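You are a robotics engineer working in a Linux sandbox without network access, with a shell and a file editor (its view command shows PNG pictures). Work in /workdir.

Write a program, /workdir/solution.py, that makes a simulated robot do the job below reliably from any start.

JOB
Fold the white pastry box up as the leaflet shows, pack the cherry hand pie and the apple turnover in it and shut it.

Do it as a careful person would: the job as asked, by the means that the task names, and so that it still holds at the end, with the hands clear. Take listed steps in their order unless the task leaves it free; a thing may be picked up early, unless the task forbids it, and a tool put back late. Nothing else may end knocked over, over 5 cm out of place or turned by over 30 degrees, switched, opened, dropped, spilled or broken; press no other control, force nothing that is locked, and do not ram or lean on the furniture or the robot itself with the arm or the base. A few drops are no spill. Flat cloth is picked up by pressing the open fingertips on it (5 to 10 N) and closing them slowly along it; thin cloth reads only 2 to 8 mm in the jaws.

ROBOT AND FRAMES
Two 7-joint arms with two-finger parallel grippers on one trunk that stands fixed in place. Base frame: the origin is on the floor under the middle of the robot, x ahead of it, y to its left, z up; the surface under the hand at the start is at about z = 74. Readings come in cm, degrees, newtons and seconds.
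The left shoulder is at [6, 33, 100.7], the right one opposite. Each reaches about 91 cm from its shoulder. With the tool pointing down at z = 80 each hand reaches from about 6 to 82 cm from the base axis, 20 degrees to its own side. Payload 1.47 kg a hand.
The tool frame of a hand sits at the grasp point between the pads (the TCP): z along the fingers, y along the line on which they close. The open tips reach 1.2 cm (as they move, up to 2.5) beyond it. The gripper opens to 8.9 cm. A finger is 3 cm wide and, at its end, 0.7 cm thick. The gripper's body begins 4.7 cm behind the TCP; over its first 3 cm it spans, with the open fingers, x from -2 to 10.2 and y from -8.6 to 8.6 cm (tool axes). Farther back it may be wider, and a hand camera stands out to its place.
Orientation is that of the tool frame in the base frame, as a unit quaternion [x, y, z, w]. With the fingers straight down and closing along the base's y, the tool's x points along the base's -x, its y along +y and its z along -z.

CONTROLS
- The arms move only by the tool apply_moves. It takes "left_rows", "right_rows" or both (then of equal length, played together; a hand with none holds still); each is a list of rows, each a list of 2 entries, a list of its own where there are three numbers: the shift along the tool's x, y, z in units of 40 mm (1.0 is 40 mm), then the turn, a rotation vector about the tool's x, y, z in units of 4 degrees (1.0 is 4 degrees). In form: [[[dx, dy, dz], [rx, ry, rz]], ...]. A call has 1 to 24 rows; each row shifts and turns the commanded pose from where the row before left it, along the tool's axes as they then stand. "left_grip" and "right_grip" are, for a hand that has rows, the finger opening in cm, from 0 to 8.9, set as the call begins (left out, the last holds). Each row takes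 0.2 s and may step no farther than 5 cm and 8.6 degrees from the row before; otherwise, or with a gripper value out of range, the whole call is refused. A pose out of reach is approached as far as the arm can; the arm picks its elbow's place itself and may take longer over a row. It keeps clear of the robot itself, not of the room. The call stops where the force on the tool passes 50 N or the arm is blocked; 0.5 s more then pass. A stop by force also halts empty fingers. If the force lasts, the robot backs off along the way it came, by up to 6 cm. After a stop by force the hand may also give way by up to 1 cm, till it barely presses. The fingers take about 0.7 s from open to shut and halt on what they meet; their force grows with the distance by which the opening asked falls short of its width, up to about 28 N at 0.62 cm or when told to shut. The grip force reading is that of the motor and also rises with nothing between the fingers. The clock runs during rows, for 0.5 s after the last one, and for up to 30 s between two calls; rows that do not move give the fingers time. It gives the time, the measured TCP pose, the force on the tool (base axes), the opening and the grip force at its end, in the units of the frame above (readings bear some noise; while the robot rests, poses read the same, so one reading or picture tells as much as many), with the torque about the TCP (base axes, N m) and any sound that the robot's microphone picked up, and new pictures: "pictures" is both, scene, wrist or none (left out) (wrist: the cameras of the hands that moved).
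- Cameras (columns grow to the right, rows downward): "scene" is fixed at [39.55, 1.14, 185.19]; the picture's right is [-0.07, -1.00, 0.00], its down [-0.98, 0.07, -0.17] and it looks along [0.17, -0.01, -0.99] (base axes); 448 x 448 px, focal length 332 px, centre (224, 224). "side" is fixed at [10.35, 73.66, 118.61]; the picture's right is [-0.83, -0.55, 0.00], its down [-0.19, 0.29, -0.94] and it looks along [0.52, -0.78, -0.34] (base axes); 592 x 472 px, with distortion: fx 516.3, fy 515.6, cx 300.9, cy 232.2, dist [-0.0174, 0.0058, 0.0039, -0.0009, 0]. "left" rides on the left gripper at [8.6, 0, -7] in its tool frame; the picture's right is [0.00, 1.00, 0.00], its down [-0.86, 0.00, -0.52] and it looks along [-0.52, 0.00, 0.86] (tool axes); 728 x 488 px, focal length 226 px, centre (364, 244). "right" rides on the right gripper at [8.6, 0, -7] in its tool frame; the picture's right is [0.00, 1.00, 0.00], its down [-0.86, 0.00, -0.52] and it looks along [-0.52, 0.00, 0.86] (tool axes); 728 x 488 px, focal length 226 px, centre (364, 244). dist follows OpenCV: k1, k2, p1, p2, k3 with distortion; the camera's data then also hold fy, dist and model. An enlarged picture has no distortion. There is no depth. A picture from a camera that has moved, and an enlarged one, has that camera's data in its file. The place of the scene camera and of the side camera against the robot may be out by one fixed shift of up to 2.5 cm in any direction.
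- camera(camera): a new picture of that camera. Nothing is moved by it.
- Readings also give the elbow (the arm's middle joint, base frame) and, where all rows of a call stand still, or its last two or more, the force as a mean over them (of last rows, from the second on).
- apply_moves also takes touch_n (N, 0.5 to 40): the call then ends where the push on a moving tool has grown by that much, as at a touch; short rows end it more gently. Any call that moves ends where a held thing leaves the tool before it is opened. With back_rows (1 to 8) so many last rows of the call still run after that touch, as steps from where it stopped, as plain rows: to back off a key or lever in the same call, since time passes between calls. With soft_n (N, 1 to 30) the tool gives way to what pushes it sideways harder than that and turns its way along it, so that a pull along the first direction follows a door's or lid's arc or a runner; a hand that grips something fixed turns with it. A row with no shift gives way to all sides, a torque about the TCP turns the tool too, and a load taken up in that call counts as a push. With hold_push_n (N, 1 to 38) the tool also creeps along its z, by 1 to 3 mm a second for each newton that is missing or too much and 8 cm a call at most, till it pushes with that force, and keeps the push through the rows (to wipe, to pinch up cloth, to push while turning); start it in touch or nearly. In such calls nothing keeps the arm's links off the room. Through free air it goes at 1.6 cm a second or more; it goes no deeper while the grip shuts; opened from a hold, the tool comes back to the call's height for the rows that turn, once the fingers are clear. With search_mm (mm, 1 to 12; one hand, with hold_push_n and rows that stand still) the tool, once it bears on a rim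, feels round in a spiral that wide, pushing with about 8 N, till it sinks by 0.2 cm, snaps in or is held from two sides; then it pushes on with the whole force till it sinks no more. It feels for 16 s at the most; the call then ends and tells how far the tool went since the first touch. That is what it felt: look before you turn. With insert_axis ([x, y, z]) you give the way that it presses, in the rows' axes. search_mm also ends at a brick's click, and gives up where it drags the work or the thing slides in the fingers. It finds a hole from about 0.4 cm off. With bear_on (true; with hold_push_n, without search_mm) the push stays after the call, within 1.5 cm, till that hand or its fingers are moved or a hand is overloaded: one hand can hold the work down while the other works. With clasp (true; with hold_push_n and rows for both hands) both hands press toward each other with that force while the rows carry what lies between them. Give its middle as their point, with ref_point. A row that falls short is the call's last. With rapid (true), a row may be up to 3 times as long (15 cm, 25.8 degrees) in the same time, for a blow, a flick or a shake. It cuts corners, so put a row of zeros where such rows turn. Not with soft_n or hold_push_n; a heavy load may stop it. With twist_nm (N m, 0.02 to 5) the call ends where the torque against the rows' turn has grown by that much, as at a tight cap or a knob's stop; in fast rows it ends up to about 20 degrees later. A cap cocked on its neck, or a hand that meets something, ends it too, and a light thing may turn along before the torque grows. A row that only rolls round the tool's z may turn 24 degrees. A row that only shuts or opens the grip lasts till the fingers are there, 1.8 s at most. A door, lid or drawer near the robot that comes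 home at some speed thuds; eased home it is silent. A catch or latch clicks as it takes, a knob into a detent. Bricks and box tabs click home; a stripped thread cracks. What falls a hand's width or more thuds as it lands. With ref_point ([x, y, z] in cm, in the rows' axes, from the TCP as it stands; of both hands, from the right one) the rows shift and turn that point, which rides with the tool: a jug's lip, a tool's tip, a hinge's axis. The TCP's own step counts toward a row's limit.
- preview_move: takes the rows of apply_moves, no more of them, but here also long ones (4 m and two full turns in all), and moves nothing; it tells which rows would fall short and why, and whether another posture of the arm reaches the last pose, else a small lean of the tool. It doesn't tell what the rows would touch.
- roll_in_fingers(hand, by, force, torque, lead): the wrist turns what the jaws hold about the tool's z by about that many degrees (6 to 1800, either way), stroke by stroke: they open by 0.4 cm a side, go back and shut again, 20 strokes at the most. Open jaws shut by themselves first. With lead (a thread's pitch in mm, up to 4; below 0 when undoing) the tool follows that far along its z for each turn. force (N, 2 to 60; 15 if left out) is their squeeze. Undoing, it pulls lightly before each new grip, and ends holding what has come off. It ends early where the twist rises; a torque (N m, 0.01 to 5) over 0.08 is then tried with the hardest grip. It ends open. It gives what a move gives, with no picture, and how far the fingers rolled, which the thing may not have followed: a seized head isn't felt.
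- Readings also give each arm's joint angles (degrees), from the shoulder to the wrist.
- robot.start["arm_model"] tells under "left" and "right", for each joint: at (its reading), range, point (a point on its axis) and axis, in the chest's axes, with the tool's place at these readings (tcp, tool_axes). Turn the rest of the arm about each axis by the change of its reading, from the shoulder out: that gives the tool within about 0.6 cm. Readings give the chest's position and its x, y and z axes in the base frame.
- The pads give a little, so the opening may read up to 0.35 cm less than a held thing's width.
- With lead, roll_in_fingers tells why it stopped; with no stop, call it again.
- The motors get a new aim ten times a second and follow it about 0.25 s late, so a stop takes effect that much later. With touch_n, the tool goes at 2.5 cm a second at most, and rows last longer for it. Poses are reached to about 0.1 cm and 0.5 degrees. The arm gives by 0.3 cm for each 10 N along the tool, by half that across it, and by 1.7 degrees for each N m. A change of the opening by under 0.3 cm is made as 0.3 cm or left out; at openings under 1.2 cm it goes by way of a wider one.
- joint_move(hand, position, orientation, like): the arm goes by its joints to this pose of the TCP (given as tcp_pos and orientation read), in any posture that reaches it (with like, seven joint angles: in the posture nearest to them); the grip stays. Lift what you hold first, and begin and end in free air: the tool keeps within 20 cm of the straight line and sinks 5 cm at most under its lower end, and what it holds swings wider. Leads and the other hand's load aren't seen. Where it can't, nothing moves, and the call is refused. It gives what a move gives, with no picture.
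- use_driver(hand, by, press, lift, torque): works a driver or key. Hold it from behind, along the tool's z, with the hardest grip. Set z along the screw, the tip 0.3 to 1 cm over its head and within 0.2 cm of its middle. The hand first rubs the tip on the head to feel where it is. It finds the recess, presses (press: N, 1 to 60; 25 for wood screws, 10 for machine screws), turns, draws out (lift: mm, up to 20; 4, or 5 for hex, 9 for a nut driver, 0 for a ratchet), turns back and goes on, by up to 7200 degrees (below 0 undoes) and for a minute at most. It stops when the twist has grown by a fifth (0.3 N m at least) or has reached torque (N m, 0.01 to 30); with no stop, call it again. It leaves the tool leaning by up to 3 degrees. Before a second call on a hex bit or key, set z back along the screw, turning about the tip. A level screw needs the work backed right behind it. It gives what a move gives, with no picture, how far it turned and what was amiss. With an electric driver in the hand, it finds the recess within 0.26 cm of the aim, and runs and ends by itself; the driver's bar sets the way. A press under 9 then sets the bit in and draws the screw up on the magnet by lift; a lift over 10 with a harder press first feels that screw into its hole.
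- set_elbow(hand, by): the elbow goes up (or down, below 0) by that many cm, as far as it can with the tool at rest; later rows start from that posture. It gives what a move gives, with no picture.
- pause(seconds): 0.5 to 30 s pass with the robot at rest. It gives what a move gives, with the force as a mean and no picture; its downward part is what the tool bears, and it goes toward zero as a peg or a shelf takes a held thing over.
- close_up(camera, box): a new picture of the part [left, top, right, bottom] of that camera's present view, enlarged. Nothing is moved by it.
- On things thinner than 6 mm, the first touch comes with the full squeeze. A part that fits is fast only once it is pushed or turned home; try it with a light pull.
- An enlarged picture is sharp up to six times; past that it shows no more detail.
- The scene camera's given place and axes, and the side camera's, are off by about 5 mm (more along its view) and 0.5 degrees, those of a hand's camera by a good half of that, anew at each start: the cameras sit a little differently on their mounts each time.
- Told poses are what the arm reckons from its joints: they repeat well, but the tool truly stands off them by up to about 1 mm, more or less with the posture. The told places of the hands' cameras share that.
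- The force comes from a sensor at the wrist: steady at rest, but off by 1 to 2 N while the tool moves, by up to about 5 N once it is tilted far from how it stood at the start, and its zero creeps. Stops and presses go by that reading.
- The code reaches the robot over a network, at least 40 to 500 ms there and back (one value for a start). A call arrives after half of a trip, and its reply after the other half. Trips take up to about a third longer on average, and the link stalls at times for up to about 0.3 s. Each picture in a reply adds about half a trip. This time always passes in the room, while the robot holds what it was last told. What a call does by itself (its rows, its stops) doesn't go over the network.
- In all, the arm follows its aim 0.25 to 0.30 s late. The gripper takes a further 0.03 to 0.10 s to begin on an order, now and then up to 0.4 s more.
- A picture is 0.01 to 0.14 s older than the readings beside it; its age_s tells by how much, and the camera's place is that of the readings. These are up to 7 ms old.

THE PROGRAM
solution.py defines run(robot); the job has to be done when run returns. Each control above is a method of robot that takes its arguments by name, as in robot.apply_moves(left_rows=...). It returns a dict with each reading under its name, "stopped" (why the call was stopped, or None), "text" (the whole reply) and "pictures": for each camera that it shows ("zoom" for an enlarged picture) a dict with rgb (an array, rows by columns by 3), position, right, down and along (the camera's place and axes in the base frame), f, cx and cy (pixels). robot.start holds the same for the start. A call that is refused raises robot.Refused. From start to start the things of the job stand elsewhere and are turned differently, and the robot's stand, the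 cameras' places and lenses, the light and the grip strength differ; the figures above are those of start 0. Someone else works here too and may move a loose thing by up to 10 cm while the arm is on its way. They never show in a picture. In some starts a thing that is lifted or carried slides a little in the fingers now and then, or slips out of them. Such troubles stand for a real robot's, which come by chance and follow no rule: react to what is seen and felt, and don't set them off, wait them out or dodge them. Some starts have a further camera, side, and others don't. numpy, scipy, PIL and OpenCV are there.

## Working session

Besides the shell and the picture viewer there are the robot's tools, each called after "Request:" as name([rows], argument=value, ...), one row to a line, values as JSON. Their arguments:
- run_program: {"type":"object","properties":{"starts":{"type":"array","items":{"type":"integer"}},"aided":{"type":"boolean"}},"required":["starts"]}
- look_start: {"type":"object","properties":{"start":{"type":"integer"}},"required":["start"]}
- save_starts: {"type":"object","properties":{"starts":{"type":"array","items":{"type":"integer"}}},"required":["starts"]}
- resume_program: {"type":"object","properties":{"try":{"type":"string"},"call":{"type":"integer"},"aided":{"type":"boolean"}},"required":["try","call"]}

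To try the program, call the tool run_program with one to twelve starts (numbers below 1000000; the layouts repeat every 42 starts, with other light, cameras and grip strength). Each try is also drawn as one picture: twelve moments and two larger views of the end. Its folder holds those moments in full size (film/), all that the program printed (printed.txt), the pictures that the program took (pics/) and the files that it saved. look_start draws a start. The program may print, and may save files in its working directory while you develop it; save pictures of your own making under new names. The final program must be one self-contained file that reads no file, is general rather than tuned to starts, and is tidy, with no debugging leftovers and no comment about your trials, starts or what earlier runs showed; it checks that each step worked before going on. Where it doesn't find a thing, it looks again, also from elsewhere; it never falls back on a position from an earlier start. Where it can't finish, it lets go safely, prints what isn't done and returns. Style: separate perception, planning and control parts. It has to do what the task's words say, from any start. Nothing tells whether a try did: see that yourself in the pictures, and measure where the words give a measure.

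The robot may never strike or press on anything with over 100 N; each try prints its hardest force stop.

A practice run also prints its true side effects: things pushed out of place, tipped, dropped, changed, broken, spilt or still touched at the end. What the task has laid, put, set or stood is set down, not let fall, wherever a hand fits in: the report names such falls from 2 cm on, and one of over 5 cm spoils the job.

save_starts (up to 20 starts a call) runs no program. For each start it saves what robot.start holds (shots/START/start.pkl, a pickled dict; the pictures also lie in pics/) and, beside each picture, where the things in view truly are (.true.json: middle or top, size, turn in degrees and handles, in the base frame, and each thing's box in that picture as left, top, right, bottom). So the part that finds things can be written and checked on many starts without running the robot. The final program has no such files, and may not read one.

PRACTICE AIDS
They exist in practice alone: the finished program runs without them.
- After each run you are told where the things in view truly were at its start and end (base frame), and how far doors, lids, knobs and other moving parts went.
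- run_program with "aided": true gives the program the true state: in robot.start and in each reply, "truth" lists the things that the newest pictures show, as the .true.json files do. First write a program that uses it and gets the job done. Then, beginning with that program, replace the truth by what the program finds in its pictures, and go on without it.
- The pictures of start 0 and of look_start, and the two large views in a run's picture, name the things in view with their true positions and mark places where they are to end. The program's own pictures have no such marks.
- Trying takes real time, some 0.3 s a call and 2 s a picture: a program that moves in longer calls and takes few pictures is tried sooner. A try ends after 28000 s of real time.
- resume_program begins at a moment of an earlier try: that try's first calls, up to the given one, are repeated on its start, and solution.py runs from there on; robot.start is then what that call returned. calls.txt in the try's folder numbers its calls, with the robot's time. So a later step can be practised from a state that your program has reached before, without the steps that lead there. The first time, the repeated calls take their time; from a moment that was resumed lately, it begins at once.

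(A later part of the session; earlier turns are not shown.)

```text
truly, at the end (base frame, cm): white pastry box middle [52.1, -2.0, 74.1], turned 176.0 degrees; cherry hand pie middle [48.7, -1.1, 75.2], turned -96.0 degrees; white pastry box inside top [52.1, -2.1, 74.2], turned 176.0 degrees; apple turnover middle [55.8, -1.5, 75.2], turned 86.0 degrees; white pastry box wall top middle [52.7, 6.7, 79.5], turned to 84.1 degrees (shut 90.0, open 0.0); white pastry box back wall middle [51.4, -11.0, 76.8], turned to 88.1 degrees (shut 90.0, open 0.0); white pastry box front wall middle [52.8, 7.0, 76.8], turned to 89.5 degrees (shut 90.0, open 0.0); white pastry box inner wall middle [52.7, 6.5, 76.9], turned to 95.1 degrees (shut 90.0, open 0.0); white pastry box right back ear middle [45.2, -10.2, 76.8], turned to 90.0 degrees (shut 90.0, open 0.0); white pastry box lid flap middle [52.7, 6.1, 76.8], turned to 86.7 degrees (shut 90.0, open 0.0); white pastry box right front ear middle [46.6, 7.2, 76.8], turned to 89.6 degrees (shut 90.0, open 0.0); white pastry box left back ear middle [57.6, -11.2, 76.8], turned to 90.0 degrees (shut 90.0, open 0.0); white pastry box left front ear middle [58.9, 6.3, 76.8], turned to 89.6 degrees (shut 90.0, open 0.0); white pastry box lid middle [52.0, -2.5, 79.3], turned to 93.2 degrees (shut 90.0, open 0.0); white pastry box right lid wing middle [43.5, -1.5, 77.1], turned to 94.5 degrees (shut 90.0, open 0.0); white pastry box right side middle [43.0, -1.3, 76.8], turned to 89.4 degrees (shut 90.0, open 0.0)
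truly, parts that move: white pastry box lid flap turns from 90 (shut) to 0 (open) degrees: 0 at the start, 0 to 110 on the way, 86.7 at the end; white pastry box lid turns from 90 (shut) to 0 (open) degrees: 0 at the start, -2.1 to 93.2 on the way, 93.2 at the end; white pastry box right lid wing turns from 90 (shut) to 0 (open) degrees: 0 at the start, 0 to 171.5 on the way, 94.5 at the end; white pastry box right front ear turns from 90 (shut) to 0 (open) degrees: -0 at the start, -77.4 to 144.2 on the way, 89.6 at the end; white pastry box left lid wing turns from 90 (shut) to 0 (open) degrees: 0 at the start, 0 to 171 on the way, 94.3 at the end; white pastry box back wall turns from 90 (shut) to 0 (open) degrees: -0 at the start, -0.9 to 90.5 on the way, 88.1 at the end; white pastry box inner wall turns from 90 (shut) to 0 (open) degrees: -0 at the start, -0.3 to 129.5 on the way, 95.1 at the end; white pastry box wall top turns from 90 (shut) to 0 (open) degrees: -0 at the start, -0.1 to 88.3 on the way, 84.1 at the end
The apple turnover was not carried all the way, as it slipped out of the fingers.
The box is folded, packed and shut.

start 24: the program ran to its end; ended at 924 s after 431 calls; force stops 0; side effects: none; picture: runs/069_start24/film.png
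truly, at the start (base frame, cm): white pastry box middle [47.5, 4.6, 74.1], turned 148.0 degrees; cherry hand pie middle [61.2, 52.6, 75.0], turned 39.0 degrees; white pastry box inside top [47.5, 4.5, 74.2], turned 148.0 degrees; apple turnover middle [62.5, -36.5, 75.0], turned 148.0 degrees; white pastry box left lid wing middle [44.2, -21.0, 74.1], turned to 0.0 degrees (shut 90.0, open 0.0); white pastry box left back ear middle [51.3, -11.5, 74.1], turned to 0.0 degrees (shut 90.0, open 0.0); white pastry box lid middle [35.2, -14.8, 74.1], turned to 0.0 degrees (shut 90.0, open 0.0); white pastry box back wall middle [41.3, -5.3, 74.1], turned to -0.0 degrees (shut 90.0, open 0.0); white pastry box lid flap middle [29.4, -24.0, 74.1], turned to 0.0 degrees (shut 90.0, open 0.0); white pastry box left side middle [57.5, -1.8, 74.1], turned to -0.0 degrees (shut 90.0, open 0.0); white pastry box right lid wing middle [25.8, -9.3, 74.1], turned to 0.0 degrees (shut 90.0, open 0.0); white pastry box right back ear middle [31.4, 1.1, 74.1], turned to 0.0 degrees (shut 90.0, open 0.0); white pastry box right side middle [37.6, 10.9, 74.1], turned to 0.0 degrees (shut 90.0, open 0.0); white pastry box left front ear middle [63.7, 8.1, 74.1], turned to -0.0 degrees (shut 90.0, open 0.0); white pastry box front wall middle [53.8, 14.4, 74.1], turned to -0.0 degrees (shut 90.0, open 0.0); white pastry box wall top middle [55.4, 16.9, 74.1], turned to -0.0 degrees (shut 90.0, open 0.0)
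truly, at the end (base frame, cm): white pastry box middle [38.9, 10.3, 74.1], turned 180.0 degrees; cherry hand pie middle [35.5, 11.0, 75.2], turned 90.0 degrees; white pastry box inside top [38.9, 10.1, 74.2], turned 180.0 degrees; apple turnover middle [42.7, 10.9, 75.2], turned -90.0 degrees; white pastry box wall top middle [39.0, 19.0, 79.5], turned to 85.9 degrees (shut 90.0, open 0.0); white pastry box back wall middle [38.8, 1.2, 76.8], turned to 87.9 degrees (shut 90.0, open 0.0); white pastry box front wall middle [39.0, 19.2, 76.8], turned to 89.5 degrees (shut 90.0, open 0.0); white pastry box inner wall middle [39.0, 18.7, 76.9], turned to 93.3 degrees (shut 90.0, open 0.0); white pastry box lid flap middle [38.9, 18.4, 76.8], turned to 86.6 degrees (shut 90.0, open 0.0); white pastry box right back ear middle [32.7, 1.6, 76.7], turned to 89.6 degrees (shut 90.0, open 0.0); white pastry box right front ear middle [32.8, 19.0, 76.7], turned to 89.6 degrees (shut 90.0, open 0.0); white pastry box left back ear middle [45.1, 1.5, 76.8], turned to 89.6 degrees (shut 90.0, open 0.0); white pastry box left front ear middle [45.1, 19.0, 76.8], turned to 89.6 degrees (shut 90.0, open 0.0); white pastry box lid middle [38.9, 9.7, 79.3], turned to 93.3 degrees (shut 90.0, open 0.0); white pastry box right lid wing middle [30.3, 10.1, 77.2], turned to 94.1 degrees (shut 90.0, open 0.0); white pastry box right side middle [29.8, 10.3, 76.8], turned to 91.2 degrees (shut 90.0, open 0.0)
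truly, parts that move: white pastry box left lid wing turns from 90 (shut) to 0 (open) degrees: 0 at the start, 0 to 169.4 on the way, 93.4 at the end; white pastry box left back ear turns from 90 (shut) to 0 (open) degrees: 0 at the start, -75 to 166.5 on the way, 89.6 at the end; white pastry box lid turns from 90 (shut) to 0 (open) degrees: 0 at the start, -2.1 to 93.3 on the way, 93.3 at the end; white pastry box back wall turns from 90 (shut) to 0 (open) degrees: -0 at the start, -0 to 90.5 on the way, 87.9 at the end; white pastry box lid flap turns from 90 (shut) to 0 (open) degrees: 0 at the start, 0 to 110.1 on the way, 86.6 at the end; white pastry box left side turns from 90 (shut) to 0 (open) degrees: -0 at the start, -0 to 162.3 on the way, 89.4 at the end; white pastry box right lid wing turns from 90 (shut) to 0 (open) degrees: 0 at the start, 0 to 170.7 on the way, 94.1 at the end; white pastry box right back ear turns from 90 (shut) to 0 (open) degrees: 0 at the start, -82 to 164.1 on the way, 89.6 at the end
The apple turnover was not carried all the way, as it slipped out of the fingers.
The box is folded, packed and shut.

start 25: the program ran to its end; ended at 915 s after 434 calls; force stops 0; side effects: none; picture: runs/069_start25/film.png
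truly, at the start (base frame, cm): white pastry box middle [59.6, -3.1, 74.1], turned -8.0 degrees; cherry hand pie middle [64.2, 44.4, 75.0], turned -177.0 degrees; white pastry box inside top [59.6, -3.0, 74.2], turned -8.0 degrees; apple turnover middle [80.3, -39.5, 75.0], turned 40.0 degrees; white pastry box left lid wing middle [52.1, 21.6, 74.1], turned to 0.0 degrees (shut 90.0, open 0.0); white pastry box left back ear middle [49.6, 10.1, 74.1], turned to 0.0 degrees (shut 90.0, open 0.0); white pastry box lid middle [62.8, 19.7, 74.1], turned to 0.0 degrees (shut 90.0, open 0.0); white pastry box left side middle [47.9, -1.4, 74.1], turned to 0.0 degrees (shut 90.0, open 0.0); white pastry box back wall middle [61.2, 8.5, 74.1], turned to -0.0 degrees (shut 90.0, open 0.0); white pastry box lid flap middle [64.4, 30.4, 74.1], turned to 0.0 degrees (shut 90.0, open 0.0); white pastry box right lid wing middle [73.7, 18.5, 74.1], turned to 0.0 degrees (shut 90.0, open 0.0); white pastry box left front ear middle [46.2, -12.9, 74.1], turned to -0.0 degrees (shut 90.0, open 0.0); white pastry box right back ear middle [72.9, 6.7, 74.1], turned to 0.0 degrees (shut 90.0, open 0.0)
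truly, at the end (base frame, cm): white pastry box middle [52.0, 2.7, 74.1], turned 5.0 degrees; cherry hand pie middle [55.7, 2.5, 75.2], turned -85.0 degrees; white pastry box inside top [52.0, 2.8, 74.2], turned 5.0 degrees; apple turnover middle [48.5, 1.8, 75.2], turned 96.0 degrees; white pastry box wall top middle [52.7, -6.1, 79.5], turned to 86.3 degrees (shut 90.0, open 0.0); white pastry box back wall middle [51.2, 11.7, 76.8], turned to 87.8 degrees (shut 90.0, open 0.0); white pastry box front wall middle [52.7, -6.3, 76.8], turned to 89.5 degrees (shut 90.0, open 0.0); white pastry box left back ear middle [45.0, 10.9, 76.8], turned to 89.6 degrees (shut 90.0, open 0.0); white pastry box inner wall middle [52.7, -5.8, 76.9], turned to 92.9 degrees (shut 90.0, open 0.0); white pastry box lid flap middle [52.6, -5.4, 77.0], turned to 87.0 degrees (shut 90.0, open 0.0); white pastry box left front ear middle [46.5, -6.6, 76.8], turned to 89.6 degrees (shut 90.0, open 0.0); white pastry box right back ear middle [57.5, 11.9, 76.8], turned to 89.6 degrees (shut 90.0, open 0.0); white pastry box right front ear middle [58.9, -5.6, 76.8], turned to 89.6 degrees (shut 90.0, open 0.0); white pastry box lid middle [51.9, 3.2, 79.4], turned to 92.9 degrees (shut 90.0, open 0.0); white pastry box left lid wing middle [43.4, 2.2, 77.2], turned to 93.8 degrees (shut 90.0, open 0.0); white pastry box left side middle [42.9, 1.9, 76.8], turned to 89.3 degrees (shut 90.0, open 0.0)
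truly, parts that move: white pastry box left lid wing turns from 90 (shut) to 0 (open) degrees: 0 at the start, 0 to 170.2 on the way, 93.8 at the end; white pastry box left back ear turns from 90 (shut) to 0 (open) degrees: 0 at the start, -79.7 to 166.2 on the way, 89.6 at the end; white pastry box lid turns from 90 (shut) to 0 (open) degrees: 0 at the start, -2.2 to 92.9 on the way, 92.9 at the end; white pastry box left side turns from 90 (shut) to 0 (open) degrees: 0 at the start, 0 to 163.7 on the way, 89.3 at the end; white pastry box back wall turns from 90 (shut) to 0 (open) degrees: -0 at the start, -0 to 90.5 on the way, 87.8 at the end; white pastry box lid flap turns from 90 (shut) to 0 (open) degrees: 0 at the start, 0 to 109.6 on the way, 87 at the end; white pastry box right lid wing turns from 90 (shut) to 0 (open) degrees: 0 at the start, -1.2 to 172 on the way, 94.9 at the end; white pastry box left front ear turns from 90 (shut) to 0 (open) degrees: -0 at the start, -76.1 to 146.8 on the way, 89.6 at the end
The box is folded, packed and shut.

start 26: the program ran to its end; ended at 986 s after 416 calls; force stops 0; side effects: none; picture: runs/069_start26/film.png
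truly, at the start (base frame, cm): white pastry box middle [60.2, -5.8, 74.1], turned -17.0 degrees; cherry hand pie middle [73.5, 38.0, 75.0], turned -156.0 degrees; white pastry box inside top [60.2, -5.7, 74.2], turned -17.0 degrees; apple turnover middle [80.3, -48.1, 75.0], turned -108.0 degrees
truly, at the end (base frame, cm): white pastry box middle [52.1, 2.6, 74.1], turned 4.0 degrees; cherry hand pie middle [55.6, 2.3, 75.2], turned 94.0 degrees; white pastry box inside top [52.1, 2.8, 74.2], turned 4.0 degrees; apple turnover middle [48.7, 1.7, 75.2], turned -84.0 degrees; white pastry box wall top middle [52.7, -6.1, 79.5], turned to 86.1 degrees (shut 90.0, open 0.0); white pastry box back wall middle [51.4, 11.7, 76.8], turned to 87.8 degrees (shut 90.0, open 0.0); white pastry box front wall middle [52.8, -6.3, 76.8], turned to 89.5 degrees (shut 90.0, open 0.0); white pastry box left back ear middle [45.3, 10.9, 76.7], turned to 89.7 degrees (shut 90.0, open 0.0); white pastry box inner wall middle [52.7, -5.8, 76.9], turned to 93.1 degrees (shut 90.0, open 0.0); white pastry box lid flap middle [52.7, -5.5, 76.9], turned to 86.9 degrees (shut 90.0, open 0.0); white pastry box left front ear middle [46.6, -6.5, 76.7], turned to 89.6 degrees (shut 90.0, open 0.0); white pastry box right back ear middle [57.6, 11.8, 76.8], turned to 89.5 degrees (shut 90.0, open 0.0); white pastry box right front ear middle [58.9, -5.6, 76.8], turned to 89.6 degrees (shut 90.0, open 0.0); white pastry box lid middle [52.0, 3.2, 79.4], turned to 93.0 degrees (shut 90.0, open 0.0); white pastry box left lid wing middle [43.5, 2.2, 77.2], turned to 94.4 degrees (shut 90.0, open 0.0); white pastry box left side middle [43.1, 2.0, 76.8], turned to 91.2 degrees (shut 90.0,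 open 0.0)
truly, parts that move: white pastry box inner wall turns from 90 (shut) to 0 (open) degrees: -0 at the start, -0.5 to 140.6 on the way, 93.1 at the end; white pastry box left lid wing turns from 90 (shut) to 0 (open) degrees: 0 at the start, 0 to 170.8 on the way, 94.4 at the end; white pastry box wall top turns from 90 (shut) to 0 (open) degrees: -0 at the start, -0.1 to 89.2 on the way, 86.1 at the end; white pastry box left front ear turns from 90 (shut) to 0 (open) degrees: -0 at the start, -77.3 to 147.6 on the way, 89.6 at the end; white pastry box front wall turns from 90 (shut) to 0 (open) degrees: -0 at the start, -0 to 90.6 on the way, 89.5 at the end; white pastry box left back ear turns from 90 (shut) to 0 (open) degrees: 0 at the start, -81.3 to 165.7 on the way, 89.7 at the end; white pastry box right front ear turns from 90 (shut) to 0 (open) degrees: -0 at the start, -73.8 to 144.9 on the way, 89.6 at the end; white pastry box left side turns from 90 (shut) to 0 (open) degrees: 0 at the start, 0 to 164.1 on the way, 91.2 at the end
The box is folded, packed and shut.

start 27: the program ran to its end; ended at 950 s after 437 calls; force stops 0; side effects: none; picture: runs/069_start27/film.png
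truly, at the start (base frame, cm): white pastry box middle [51.7, 2.4, 74.1], turned -6.0 degrees; cherry hand pie middle [69.3, 54.6, 75.0], turned -72.0 degrees; white pastry box inside top [51.7, 2.5, 74.2], turned -6.0 degrees; apple turnover middle [60.2, -40.2, 75.0], turned -79.0 degrees; white pastry box inner wall middle [49.8, -15.0, 74.1], turned to -0.0 degrees (shut 90.0, open 0.0); white pastry box wall top middle [50.1, -12.2, 74.1], turned to -0.0 degrees (shut 90.0, open 0.0); white pastry box front wall middle [50.4, -9.2, 74.1], turned to -0.0 degrees (shut 90.0, open 0.0); white pastry box left back ear middle [41.3, 15.2, 74.1], turned to 0.0 degrees (shut 90.0, open 0.0); white pastry box left lid wing middle [43.4, 26.8, 74.1], turned to 0.0 degrees (shut 90.0, open 0.0); white pastry box left front ear middle [38.7, -7.9, 74.1], turned to -0.0 degrees (shut 90.0, open 0.0); white pastry box right front ear middle [62.1, -10.5, 74.1], turned to -0.0 degrees (shut 90.0, open 0.0); white pastry box lid middle [54.2, 25.2, 74.1], turned to 0.0 degrees (shut 90.0, open 0.0); white pastry box back wall middle [53.0, 14.0, 74.1], turned to -0.0 degrees (shut 90.0, open 0.0); white pastry box left side middle [39.9, 3.7, 74.1], turned to 0.0 degrees (shut 90.0, open 0.0); white pastry box lid flap middle [55.4, 36.0, 74.1], turned to 0.0 degrees (shut 90.0, open 0.0); white pastry box right side middle [63.4, 1.1, 74.1], turned to 0.0 degrees (shut 90.0, open 0.0)
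truly, at the end (base frame, cm): white pastry box middle [44.1, -6.0, 74.1], turned -1.0 degrees; cherry hand pie middle [47.5, -6.9, 75.2], turned -91.0 degrees; white pastry box inside top [44.1, -5.9, 74.2], turned -1.0 degrees; apple turnover middle [40.5, -6.9, 75.2], turned -91.0 degrees; white pastry box wall top middle [43.9, -14.8, 79.5], turned to 85.3 degrees (shut 90.0, open 0.0); white pastry box back wall middle [44.2, 3.0, 76.8], turned to 87.8 degrees (shut 90.0, open 0.0); white pastry box front wall middle [43.9, -15.0, 76.8], turned to 89.5 degrees (shut 90.0, open 0.0); white pastry box inner wall middle [43.9, -14.5, 76.9], turned to 93.9 degrees (shut 90.0, open 0.0); white pastry box lid flap middle [44.0, -14.2, 76.9], turned to 86.9 degrees (shut 90.0, open 0.0); white pastry box left back ear middle [38.0, 2.8, 76.8], turned to 89.6 degrees (shut 90.0, open 0.0); white pastry box left front ear middle [37.7, -14.7, 76.8], turned to 89.6 degrees (shut 90.0, open 0.0); white pastry box right back ear middle [50.5, 2.6, 76.8], turned to 89.6 degrees (shut 90.0, open 0.0); white pastry box right front ear middle [50.1, -14.9, 76.8], turned to 89.6 degrees (shut 90.0, open 0.0); white pastry box lid middle [44.1, -5.5, 79.4], turned to 93.0 degrees (shut 90.0, open 0.0); white pastry box left lid wing middle [35.5, -5.7, 77.2], turned to 94.0 degrees (shut 90.0, open 0.0); white pastry box left side middle [35.0, -5.9, 76.8], turned to 89.4 degrees (shut 90.0, open 0.0)
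truly, parts that move: white pastry box inner wall turns from 90 (shut) to 0 (open) degrees: -0 at the start, -0.8 to 137.7 on the way, 93.9 at the end; white pastry box wall top turns from 90 (shut) to 0 (open) degrees: -0 at the start, -0.6 to 88.3 on the way, 85.3 at the end; white pastry box front wall turns from 90 (shut) to 0 (open) degrees: -0 at the start, -0 to 90.5 on the way, 89.5 at the end; white pastry box left back ear turns from 90 (shut) to 0 (open) degrees: 0 at the start, -80 to 165.8 on the way, 89.6 at the end; white pastry box left lid wing turns from 90 (shut) to 0 (open) degrees: 0 at the start, 0 to 169.8 on the way, 94 at the end; white pastry box left front ear turns from 90 (shut) to 0 (open) degrees: -0 at the start, -76.4 to 148.1 on the way, 89.6 at the end; white pastry box right front ear turns from 90 (shut) to 0 (open) degrees: -0 at the start, -74.6 to 145 on the way, 89.6 at the end; white pastry box lid turns from 90 (shut) to 0 (open) degrees: 0 at the start, -2.1 to 93 on the way, 93 at the end
The apple turnover was not carried all the way, as it slipped out of the fingers.
The box is folded, packed and shut.

start 28: the program ran to its end; ended at 1461 s after 692 calls; force stops 7, the hardest at 62 N; side effects: none; picture: runs/069_start28/film.png
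truly, at the start (base frame, cm): white pastry box middle [51.3, -0.3, 74.1], turned 0.0 degrees; cherry hand pie middle [71.6, 33.6, 75.0], turned -9.0 degrees; white pastry box inside top [51.3, -0.2, 74.2], turned 0.0 degrees; apple turnover middle [63.1, -32.4, 75.0], turned 146.0 degrees; white pastry box right lid wing middle [62.4, 23.0, 74.1], turned to 0.0 degrees (shut 90.0, open 0.0); white pastry box lid flap middle [51.6, 33.5, 74.1], turned to 0.0 degrees (shut 90.0, open 0.0); white pastry box lid middle [51.5, 22.7, 74.1], turned to 0.0 degrees (shut 90.0, open 0.0); white pastry box right back ear middle [63.2, 11.2, 74.1], turned to 0.0 degrees (shut 90.0, open 0.0); white pastry box back wall middle [51.4, 11.4, 74.1], turned to -0.0 degrees (shut 90.0, open 0.0); white pastry box left lid wing middle [40.6, 23.1, 74.1], turned to 0.0 degrees (shut 90.0, open 0.0); white pastry box left front ear middle [39.4, -11.9, 74.1], turned to -0.0 degrees (shut 90.0, open 0.0); white pastry box inner wall middle [51.2, -17.8, 74.1], turned to -0.0 degrees (shut 90.0, open 0.0); white pastry box wall top middle [51.2, -14.9, 74.1], turned to -0.0 degrees (shut 90.0, open 0.0); white pastry box left back ear middle [39.6, 11.4, 74.1], turned to 0.0 degrees (shut 90.0, open 0.0); white pastry box front wall middle [51.2, -12.0, 74.1], turned to -0.0 degrees (shut 90.0, open 0.0); leaflet middle [80.8, 4.4, 87.3], turned -87.0 degrees
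truly, at the end (base frame, cm): white pastry box middle [38.9, -11.1, 74.1], turned 1.0 degrees; cherry hand pie middle [44.2, -10.3, 75.2], turned -79.0 degrees; white pastry box inside top [38.9, -11.0, 74.2], turned 1.0 degrees; apple turnover middle [35.5, -12.2, 75.2], turned 91.0 degrees; white pastry box lid flap middle [38.4, 19.7, 82.6], turned to 57.7 degrees (shut 90.0, open 0.0); white pastry box left lid wing middle [30.0, 10.7, 79.4], turned to 94.9 degrees (shut 90.0, open 0.0); white pastry box right lid wing middle [47.1, 11.0, 79.4], turned to 94.3 degrees (shut 90.0, open 0.0); white pastry box lid middle [38.5, 11.2, 77.2], turned to 21.4 degrees (shut 90.0, open 0.0); white pastry box wall top middle [39.1, -19.9, 79.6], turned to 77.8 degrees (shut 90.0, open 0.0); white pastry box front wall middle [39.1, -20.1, 76.8], turned to 89.6 degrees (shut 90.0, open 0.0); white pastry box left back ear middle [32.6, -2.6, 76.7], turned to 92.0 degrees (shut 90.0, open 0.0); white pastry box inner wall middle [39.1, -19.6, 76.9], turned to 101.3 degrees (shut 90.0, open 0.0); white pastry box left front ear middle [33.0, -20.0, 76.7], turned to 89.6 degrees (shut 90.0, open 0.0); white pastry box right back ear middle [45.0, -2.5, 76.8], turned to 93.4 degrees (shut 90.0, open 0.0); white pastry box right front ear middle [45.3, -19.8, 76.8], turned to 89.6 degrees (shut 90.0, open 0.0); white pastry box back wall middle [38.7, 0.5, 74.1], turned to 0.0 degrees (shut 90.0, open 0.0)
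truly, parts that move: white pastry box right lid wing turns from 90 (shut) to 0 (open) degrees: 0 at the start, 0 to 170.8 on the way, 94.3 at the end; white pastry box lid flap turns from 90 (shut) to 0 (open) degrees: 0 at the start, 0 to 109.7 on the way, 57.7 at the end; white pastry box lid turns from 90 (shut) to 0 (open) degrees: 0 at the start, -2 to 69 on the way, 21.4 at the end; white pastry box right back ear turns from 90 (shut) to 0 (open) degrees: 0 at the start, -77.4 to 166.8 on the way, 93.4 at the end; white pastry box back wall turns from 90 (shut) to 0 (open) degrees: -0 at the start, -0 to 90.5 on the way, 0 at the end; white pastry box left lid wing turns from 90 (shut) to 0 (open) degrees: 0 at the start, 0 to 171.3 on the way, 94.9 at the end; white pastry box left front ear turns from 90 (shut) to 0 (open) degrees: -0 at the start, -80.3 to 146.3 on the way, 89.6 at the end; white pastry box inner wall turns from 90 (shut) to 0 (open) degrees: -0 at the start, -0.7 to 138.4 on the way, 101.3 at the end
The apple turnover was not carried all the way, as it slipped out of the fingers.
The apple turnover was not carried all the way, as it slipped out of the fingers.
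Trying again, as a move was stopped: stopped in row 18 (left hand): the force on the tool passed its limit at 50 N (the readings are from after the stop); the commanded pose is now the measured one.
Trying again, as a move was stopped: stopped in row 8 (left hand): the force on the tool passed its limit at 55 N (the readings are from after the stop); the commanded pose is now the measured one.
Trying again, as a move was stopped: stopped in row 8 (left hand): the force on the tool passed its limit at 55 N (the readings are from after the stop); the commanded pose is now the measured one.
Trying again, as a move was stopped: stopped in row 10 (left hand): the force on the tool passed its limit at 58 N (the readings are from after the stop); the commanded pose is now the measured one.
Trying again, as the lid does not stay up.
Trying again, as a move was stopped: stopped in row 9 (left hand): the force on the tool passed its limit at 62 N (the readings are from after the stop); the commanded pose is now the measured one.
Trying again, as a move was stopped: stopped in row 10 (left hand): the force on the tool passed its limit at 61 N (the readings are from after the stop); the commanded pose is now the measured one.
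Trying again, as a move was stopped: stopped in row 10 (left hand): the force on the tool passed its limit at 61 N (the readings are from after the stop); the commanded pose is now the measured one.
Trying again, as the lid does not stay up.
Stopped, as the lid does not stay shut. Not done: shutting the box.

start 29: the program ran to its end; ended at 970 s after 446 calls; force stops 0; side effects: none; picture: runs/069_start29/film.png
truly, at the start (base frame, cm): white pastry box middle [49.4, 2.3, 74.1], turned 6.0 degrees; cherry hand pie middle [55.8, 51.1, 75.0], turned -66.0 degrees; white pastry box inside top [49.4, 2.4, 74.2], turned 6.0 degrees; apple turnover middle [36.1, -27.0, 75.0], turned -151.0 degrees; white pastry box front wall middle [50.7, -9.3, 74.1], turned to -0.0 degrees (shut 90.0, open 0.0); white pastry box wall top middle [51.0, -12.3, 74.1], turned to -0.0 degrees (shut 90.0, open 0.0); white pastry box left front ear middle [39.0, -10.6, 74.1], turned to -0.0 degrees (shut 90.0, open 0.0); white pastry box inner wall middle [51.3, -15.1, 74.1], turned to -0.0 degrees (shut 90.0, open 0.0); white pastry box left side middle [37.7, 0.9, 74.1], turned to 0.0 degrees (shut 90.0, open 0.0); white pastry box right front ear middle [62.4, -8.0, 74.1], turned to -0.0 degrees (shut 90.0, open 0.0); white pastry box right side middle [61.1, 3.6, 74.1], turned to 0.0 degrees (shut 90.0, open 0.0); white pastry box left lid wing middle [36.0, 24.3, 74.1], turned to 0.0 degrees (shut 90.0, open 0.0); white pastry box lid middle [46.9, 25.1, 74.1], turned to 0.0 degrees (shut 90.0, open 0.0); white pastry box left back ear middle [36.4, 12.5, 74.1], turned to 0.0 degrees (shut 90.0, open 0.0); white pastry box back wall middle [48.1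, 13.9, 74.1], turned to -0.0 degrees (shut 90.0, open 0.0); white pastry box lid flap middle [45.6, 35.9, 74.1], turned to 0.0 degrees (shut 90.0, open 0.0)
truly, at the end (base frame, cm): white pastry box middle [39.0, -10.3, 74.1], turned 0.0 degrees; cherry hand pie middle [42.5, -11.0, 75.2], turned -90.0 degrees; white pastry box inside top [39.0, -10.2, 74.2], turned 0.0 degrees; apple turnover middle [35.3, -10.9, 75.2], turned -90.0 degrees; white pastry box wall top middle [39.0, -19.1, 79.5], turned to 84.9 degrees (shut 90.0, open 0.0); white pastry box back wall middle [39.0, -1.3, 76.8], turned to 87.8 degrees (shut 90.0, open 0.0); white pastry box front wall middle [39.0, -19.3, 76.8], turned to 89.5 degrees (shut 90.0, open 0.0); white pastry box inner wall middle [39.0, -18.8, 76.9], turned to 94.3 degrees (shut 90.0, open 0.0); white pastry box lid flap middle [39.0, -18.4, 76.9], turned to 86.7 degrees (shut 90.0, open 0.0); white pastry box left back ear middle [32.8, -1.6, 76.7], turned to 89.7 degrees (shut 90.0, open 0.0); white pastry box left front ear middle [32.9, -19.1, 76.7], turned to 89.6 degrees (shut 90.0, open 0.0); white pastry box right back ear middle [45.2, -1.5, 76.8], turned to 89.5 degrees (shut 90.0, open 0.0); white pastry box right front ear middle [45.2, -19.0, 76.8], turned to 89.6 degrees (shut 90.0, open 0.0); white pastry box lid middle [39.0, -9.8, 79.3], turned to 93.2 degrees (shut 90.0, open 0.0); white pastry box left lid wing middle [30.4, -10.1, 77.2], turned to 93.7 degrees (shut 90.0, open 0.0); white pastry box left side middle [30.0, -10.3, 76.8], turned to 91.3 degrees (shut 90.0, open 0.0)
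truly, parts that move: white pastry box front wall turns from 90 (shut) to 0 (open) degrees: -0 at the start, -0 to 90.6 on the way, 89.5 at the end; white pastry box wall top turns from 90 (shut) to 0 (open) degrees: -0 at the start, -0.1 to 88.9 on the way, 84.9 at the end; white pastry box left front ear turns from 90 (shut) to 0 (open) degrees: -0 at the start, -79.2 to 149 on the way, 89.6 at the end; white pastry box inner wall turns from 90 (shut) to 0 (open) degrees: -0 at the start, -0.3 to 138.5 on the way, 94.3 at the end; white pastry box left side turns from 90 (shut) to 0 (open) degrees: 0 at the start, 0 to 164.7 on the way, 91.3 at the end; white pastry box right front ear turns from 90 (shut) to 0 (open) degrees: -0 at the start, -74.8 to 145.6 on the way, 89.6 at the end; white pastry box right side turns from 90 (shut) to 0 (open) degrees: 0 at the start, 0 to 163.2 on the way, 89.6 at the end; white pastry box left lid wing turns from 90 (shut) to 0 (open) degrees: 0 at the start, 0 to 169.9 on the way, 93.7 at the end
The apple turnover was not carried all the way, as it slipped out of the fingers.
The box is folded, packed and shut.
```

```bash
cd /workdir; ls runs/069_start20 runs/069_start20/film | head -40; ls runs/069_start20/pics | wc -l; tail -60 runs/069_start20/calls.txt | cut -c1-220
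```

```text
runs/069_start20:
calls.txt
film
film.png
pics
printed.txt
solution.py

runs/069_start20/film:
00_0s.png
01_39s.png
02_72s.png
03_110s.png
04_164s.png
05_237s.png
06_345s.png
07_483s.png
08_635s.png
09_710s.png
10_832s.png
11_954s.png
192
391 829.4 s apply_moves
392 832.3 s apply_moves
393 833.5 s apply_moves
394 837.7 s apply_moves
395 839.1 s apply_moves
396 842.0 s apply_moves
397 844.0 s apply_moves
398 846.2 s apply_moves
399 847.6 s apply_moves
400 850.0 s apply_moves
401 853.5 s apply_moves
402 853.6 s camera
403 853.8 s camera
404 858.8 s apply_moves
405 858.9 s camera
406 859.1 s camera
407 862.1 s apply_moves
408 862.2 s camera
409 862.5 s camera
410 862.7 s camera
411 867.2 s apply_moves
412 867.3 s camera
413 867.5 s camera
414 870.7 s apply_moves
415 872.3 s apply_moves
416 874.7 s apply_moves
417 875.9 s apply_moves
418 876.7 s apply_moves
419 877.7 s apply_moves
420 878.8 s apply_moves
421 881.9 s apply_moves
422 882.0 s camera
423 882.2 s camera
424 885.7 s apply_moves
425 888.5 s apply_moves
426 889.7 s apply_moves
427 894.5 s apply_moves
428 895.8 s apply_moves
429 901.2 s apply_moves
430 906.6 s apply_moves
431 911.2 s apply_moves
432 912.8 s apply_moves
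433 917.4 s apply_moves
434 918.2 s apply_moves
435 919.0 s apply_moves
436 924.4 s apply_moves
437 924.5 s camera
438 924.7 s camera
439 933.7 s apply_moves
440 936.5 s apply_moves
441 937.7 s apply_moves
442 942.1 s apply_moves
443 943.4 s apply_moves
444 945.0 s apply_moves
445 947.2 s apply_moves
446 948.9 s apply_moves
447 951.1 s apply_moves
448 954.1 s apply_moves
449 954.2 s camera
450 954.4 s camera
```

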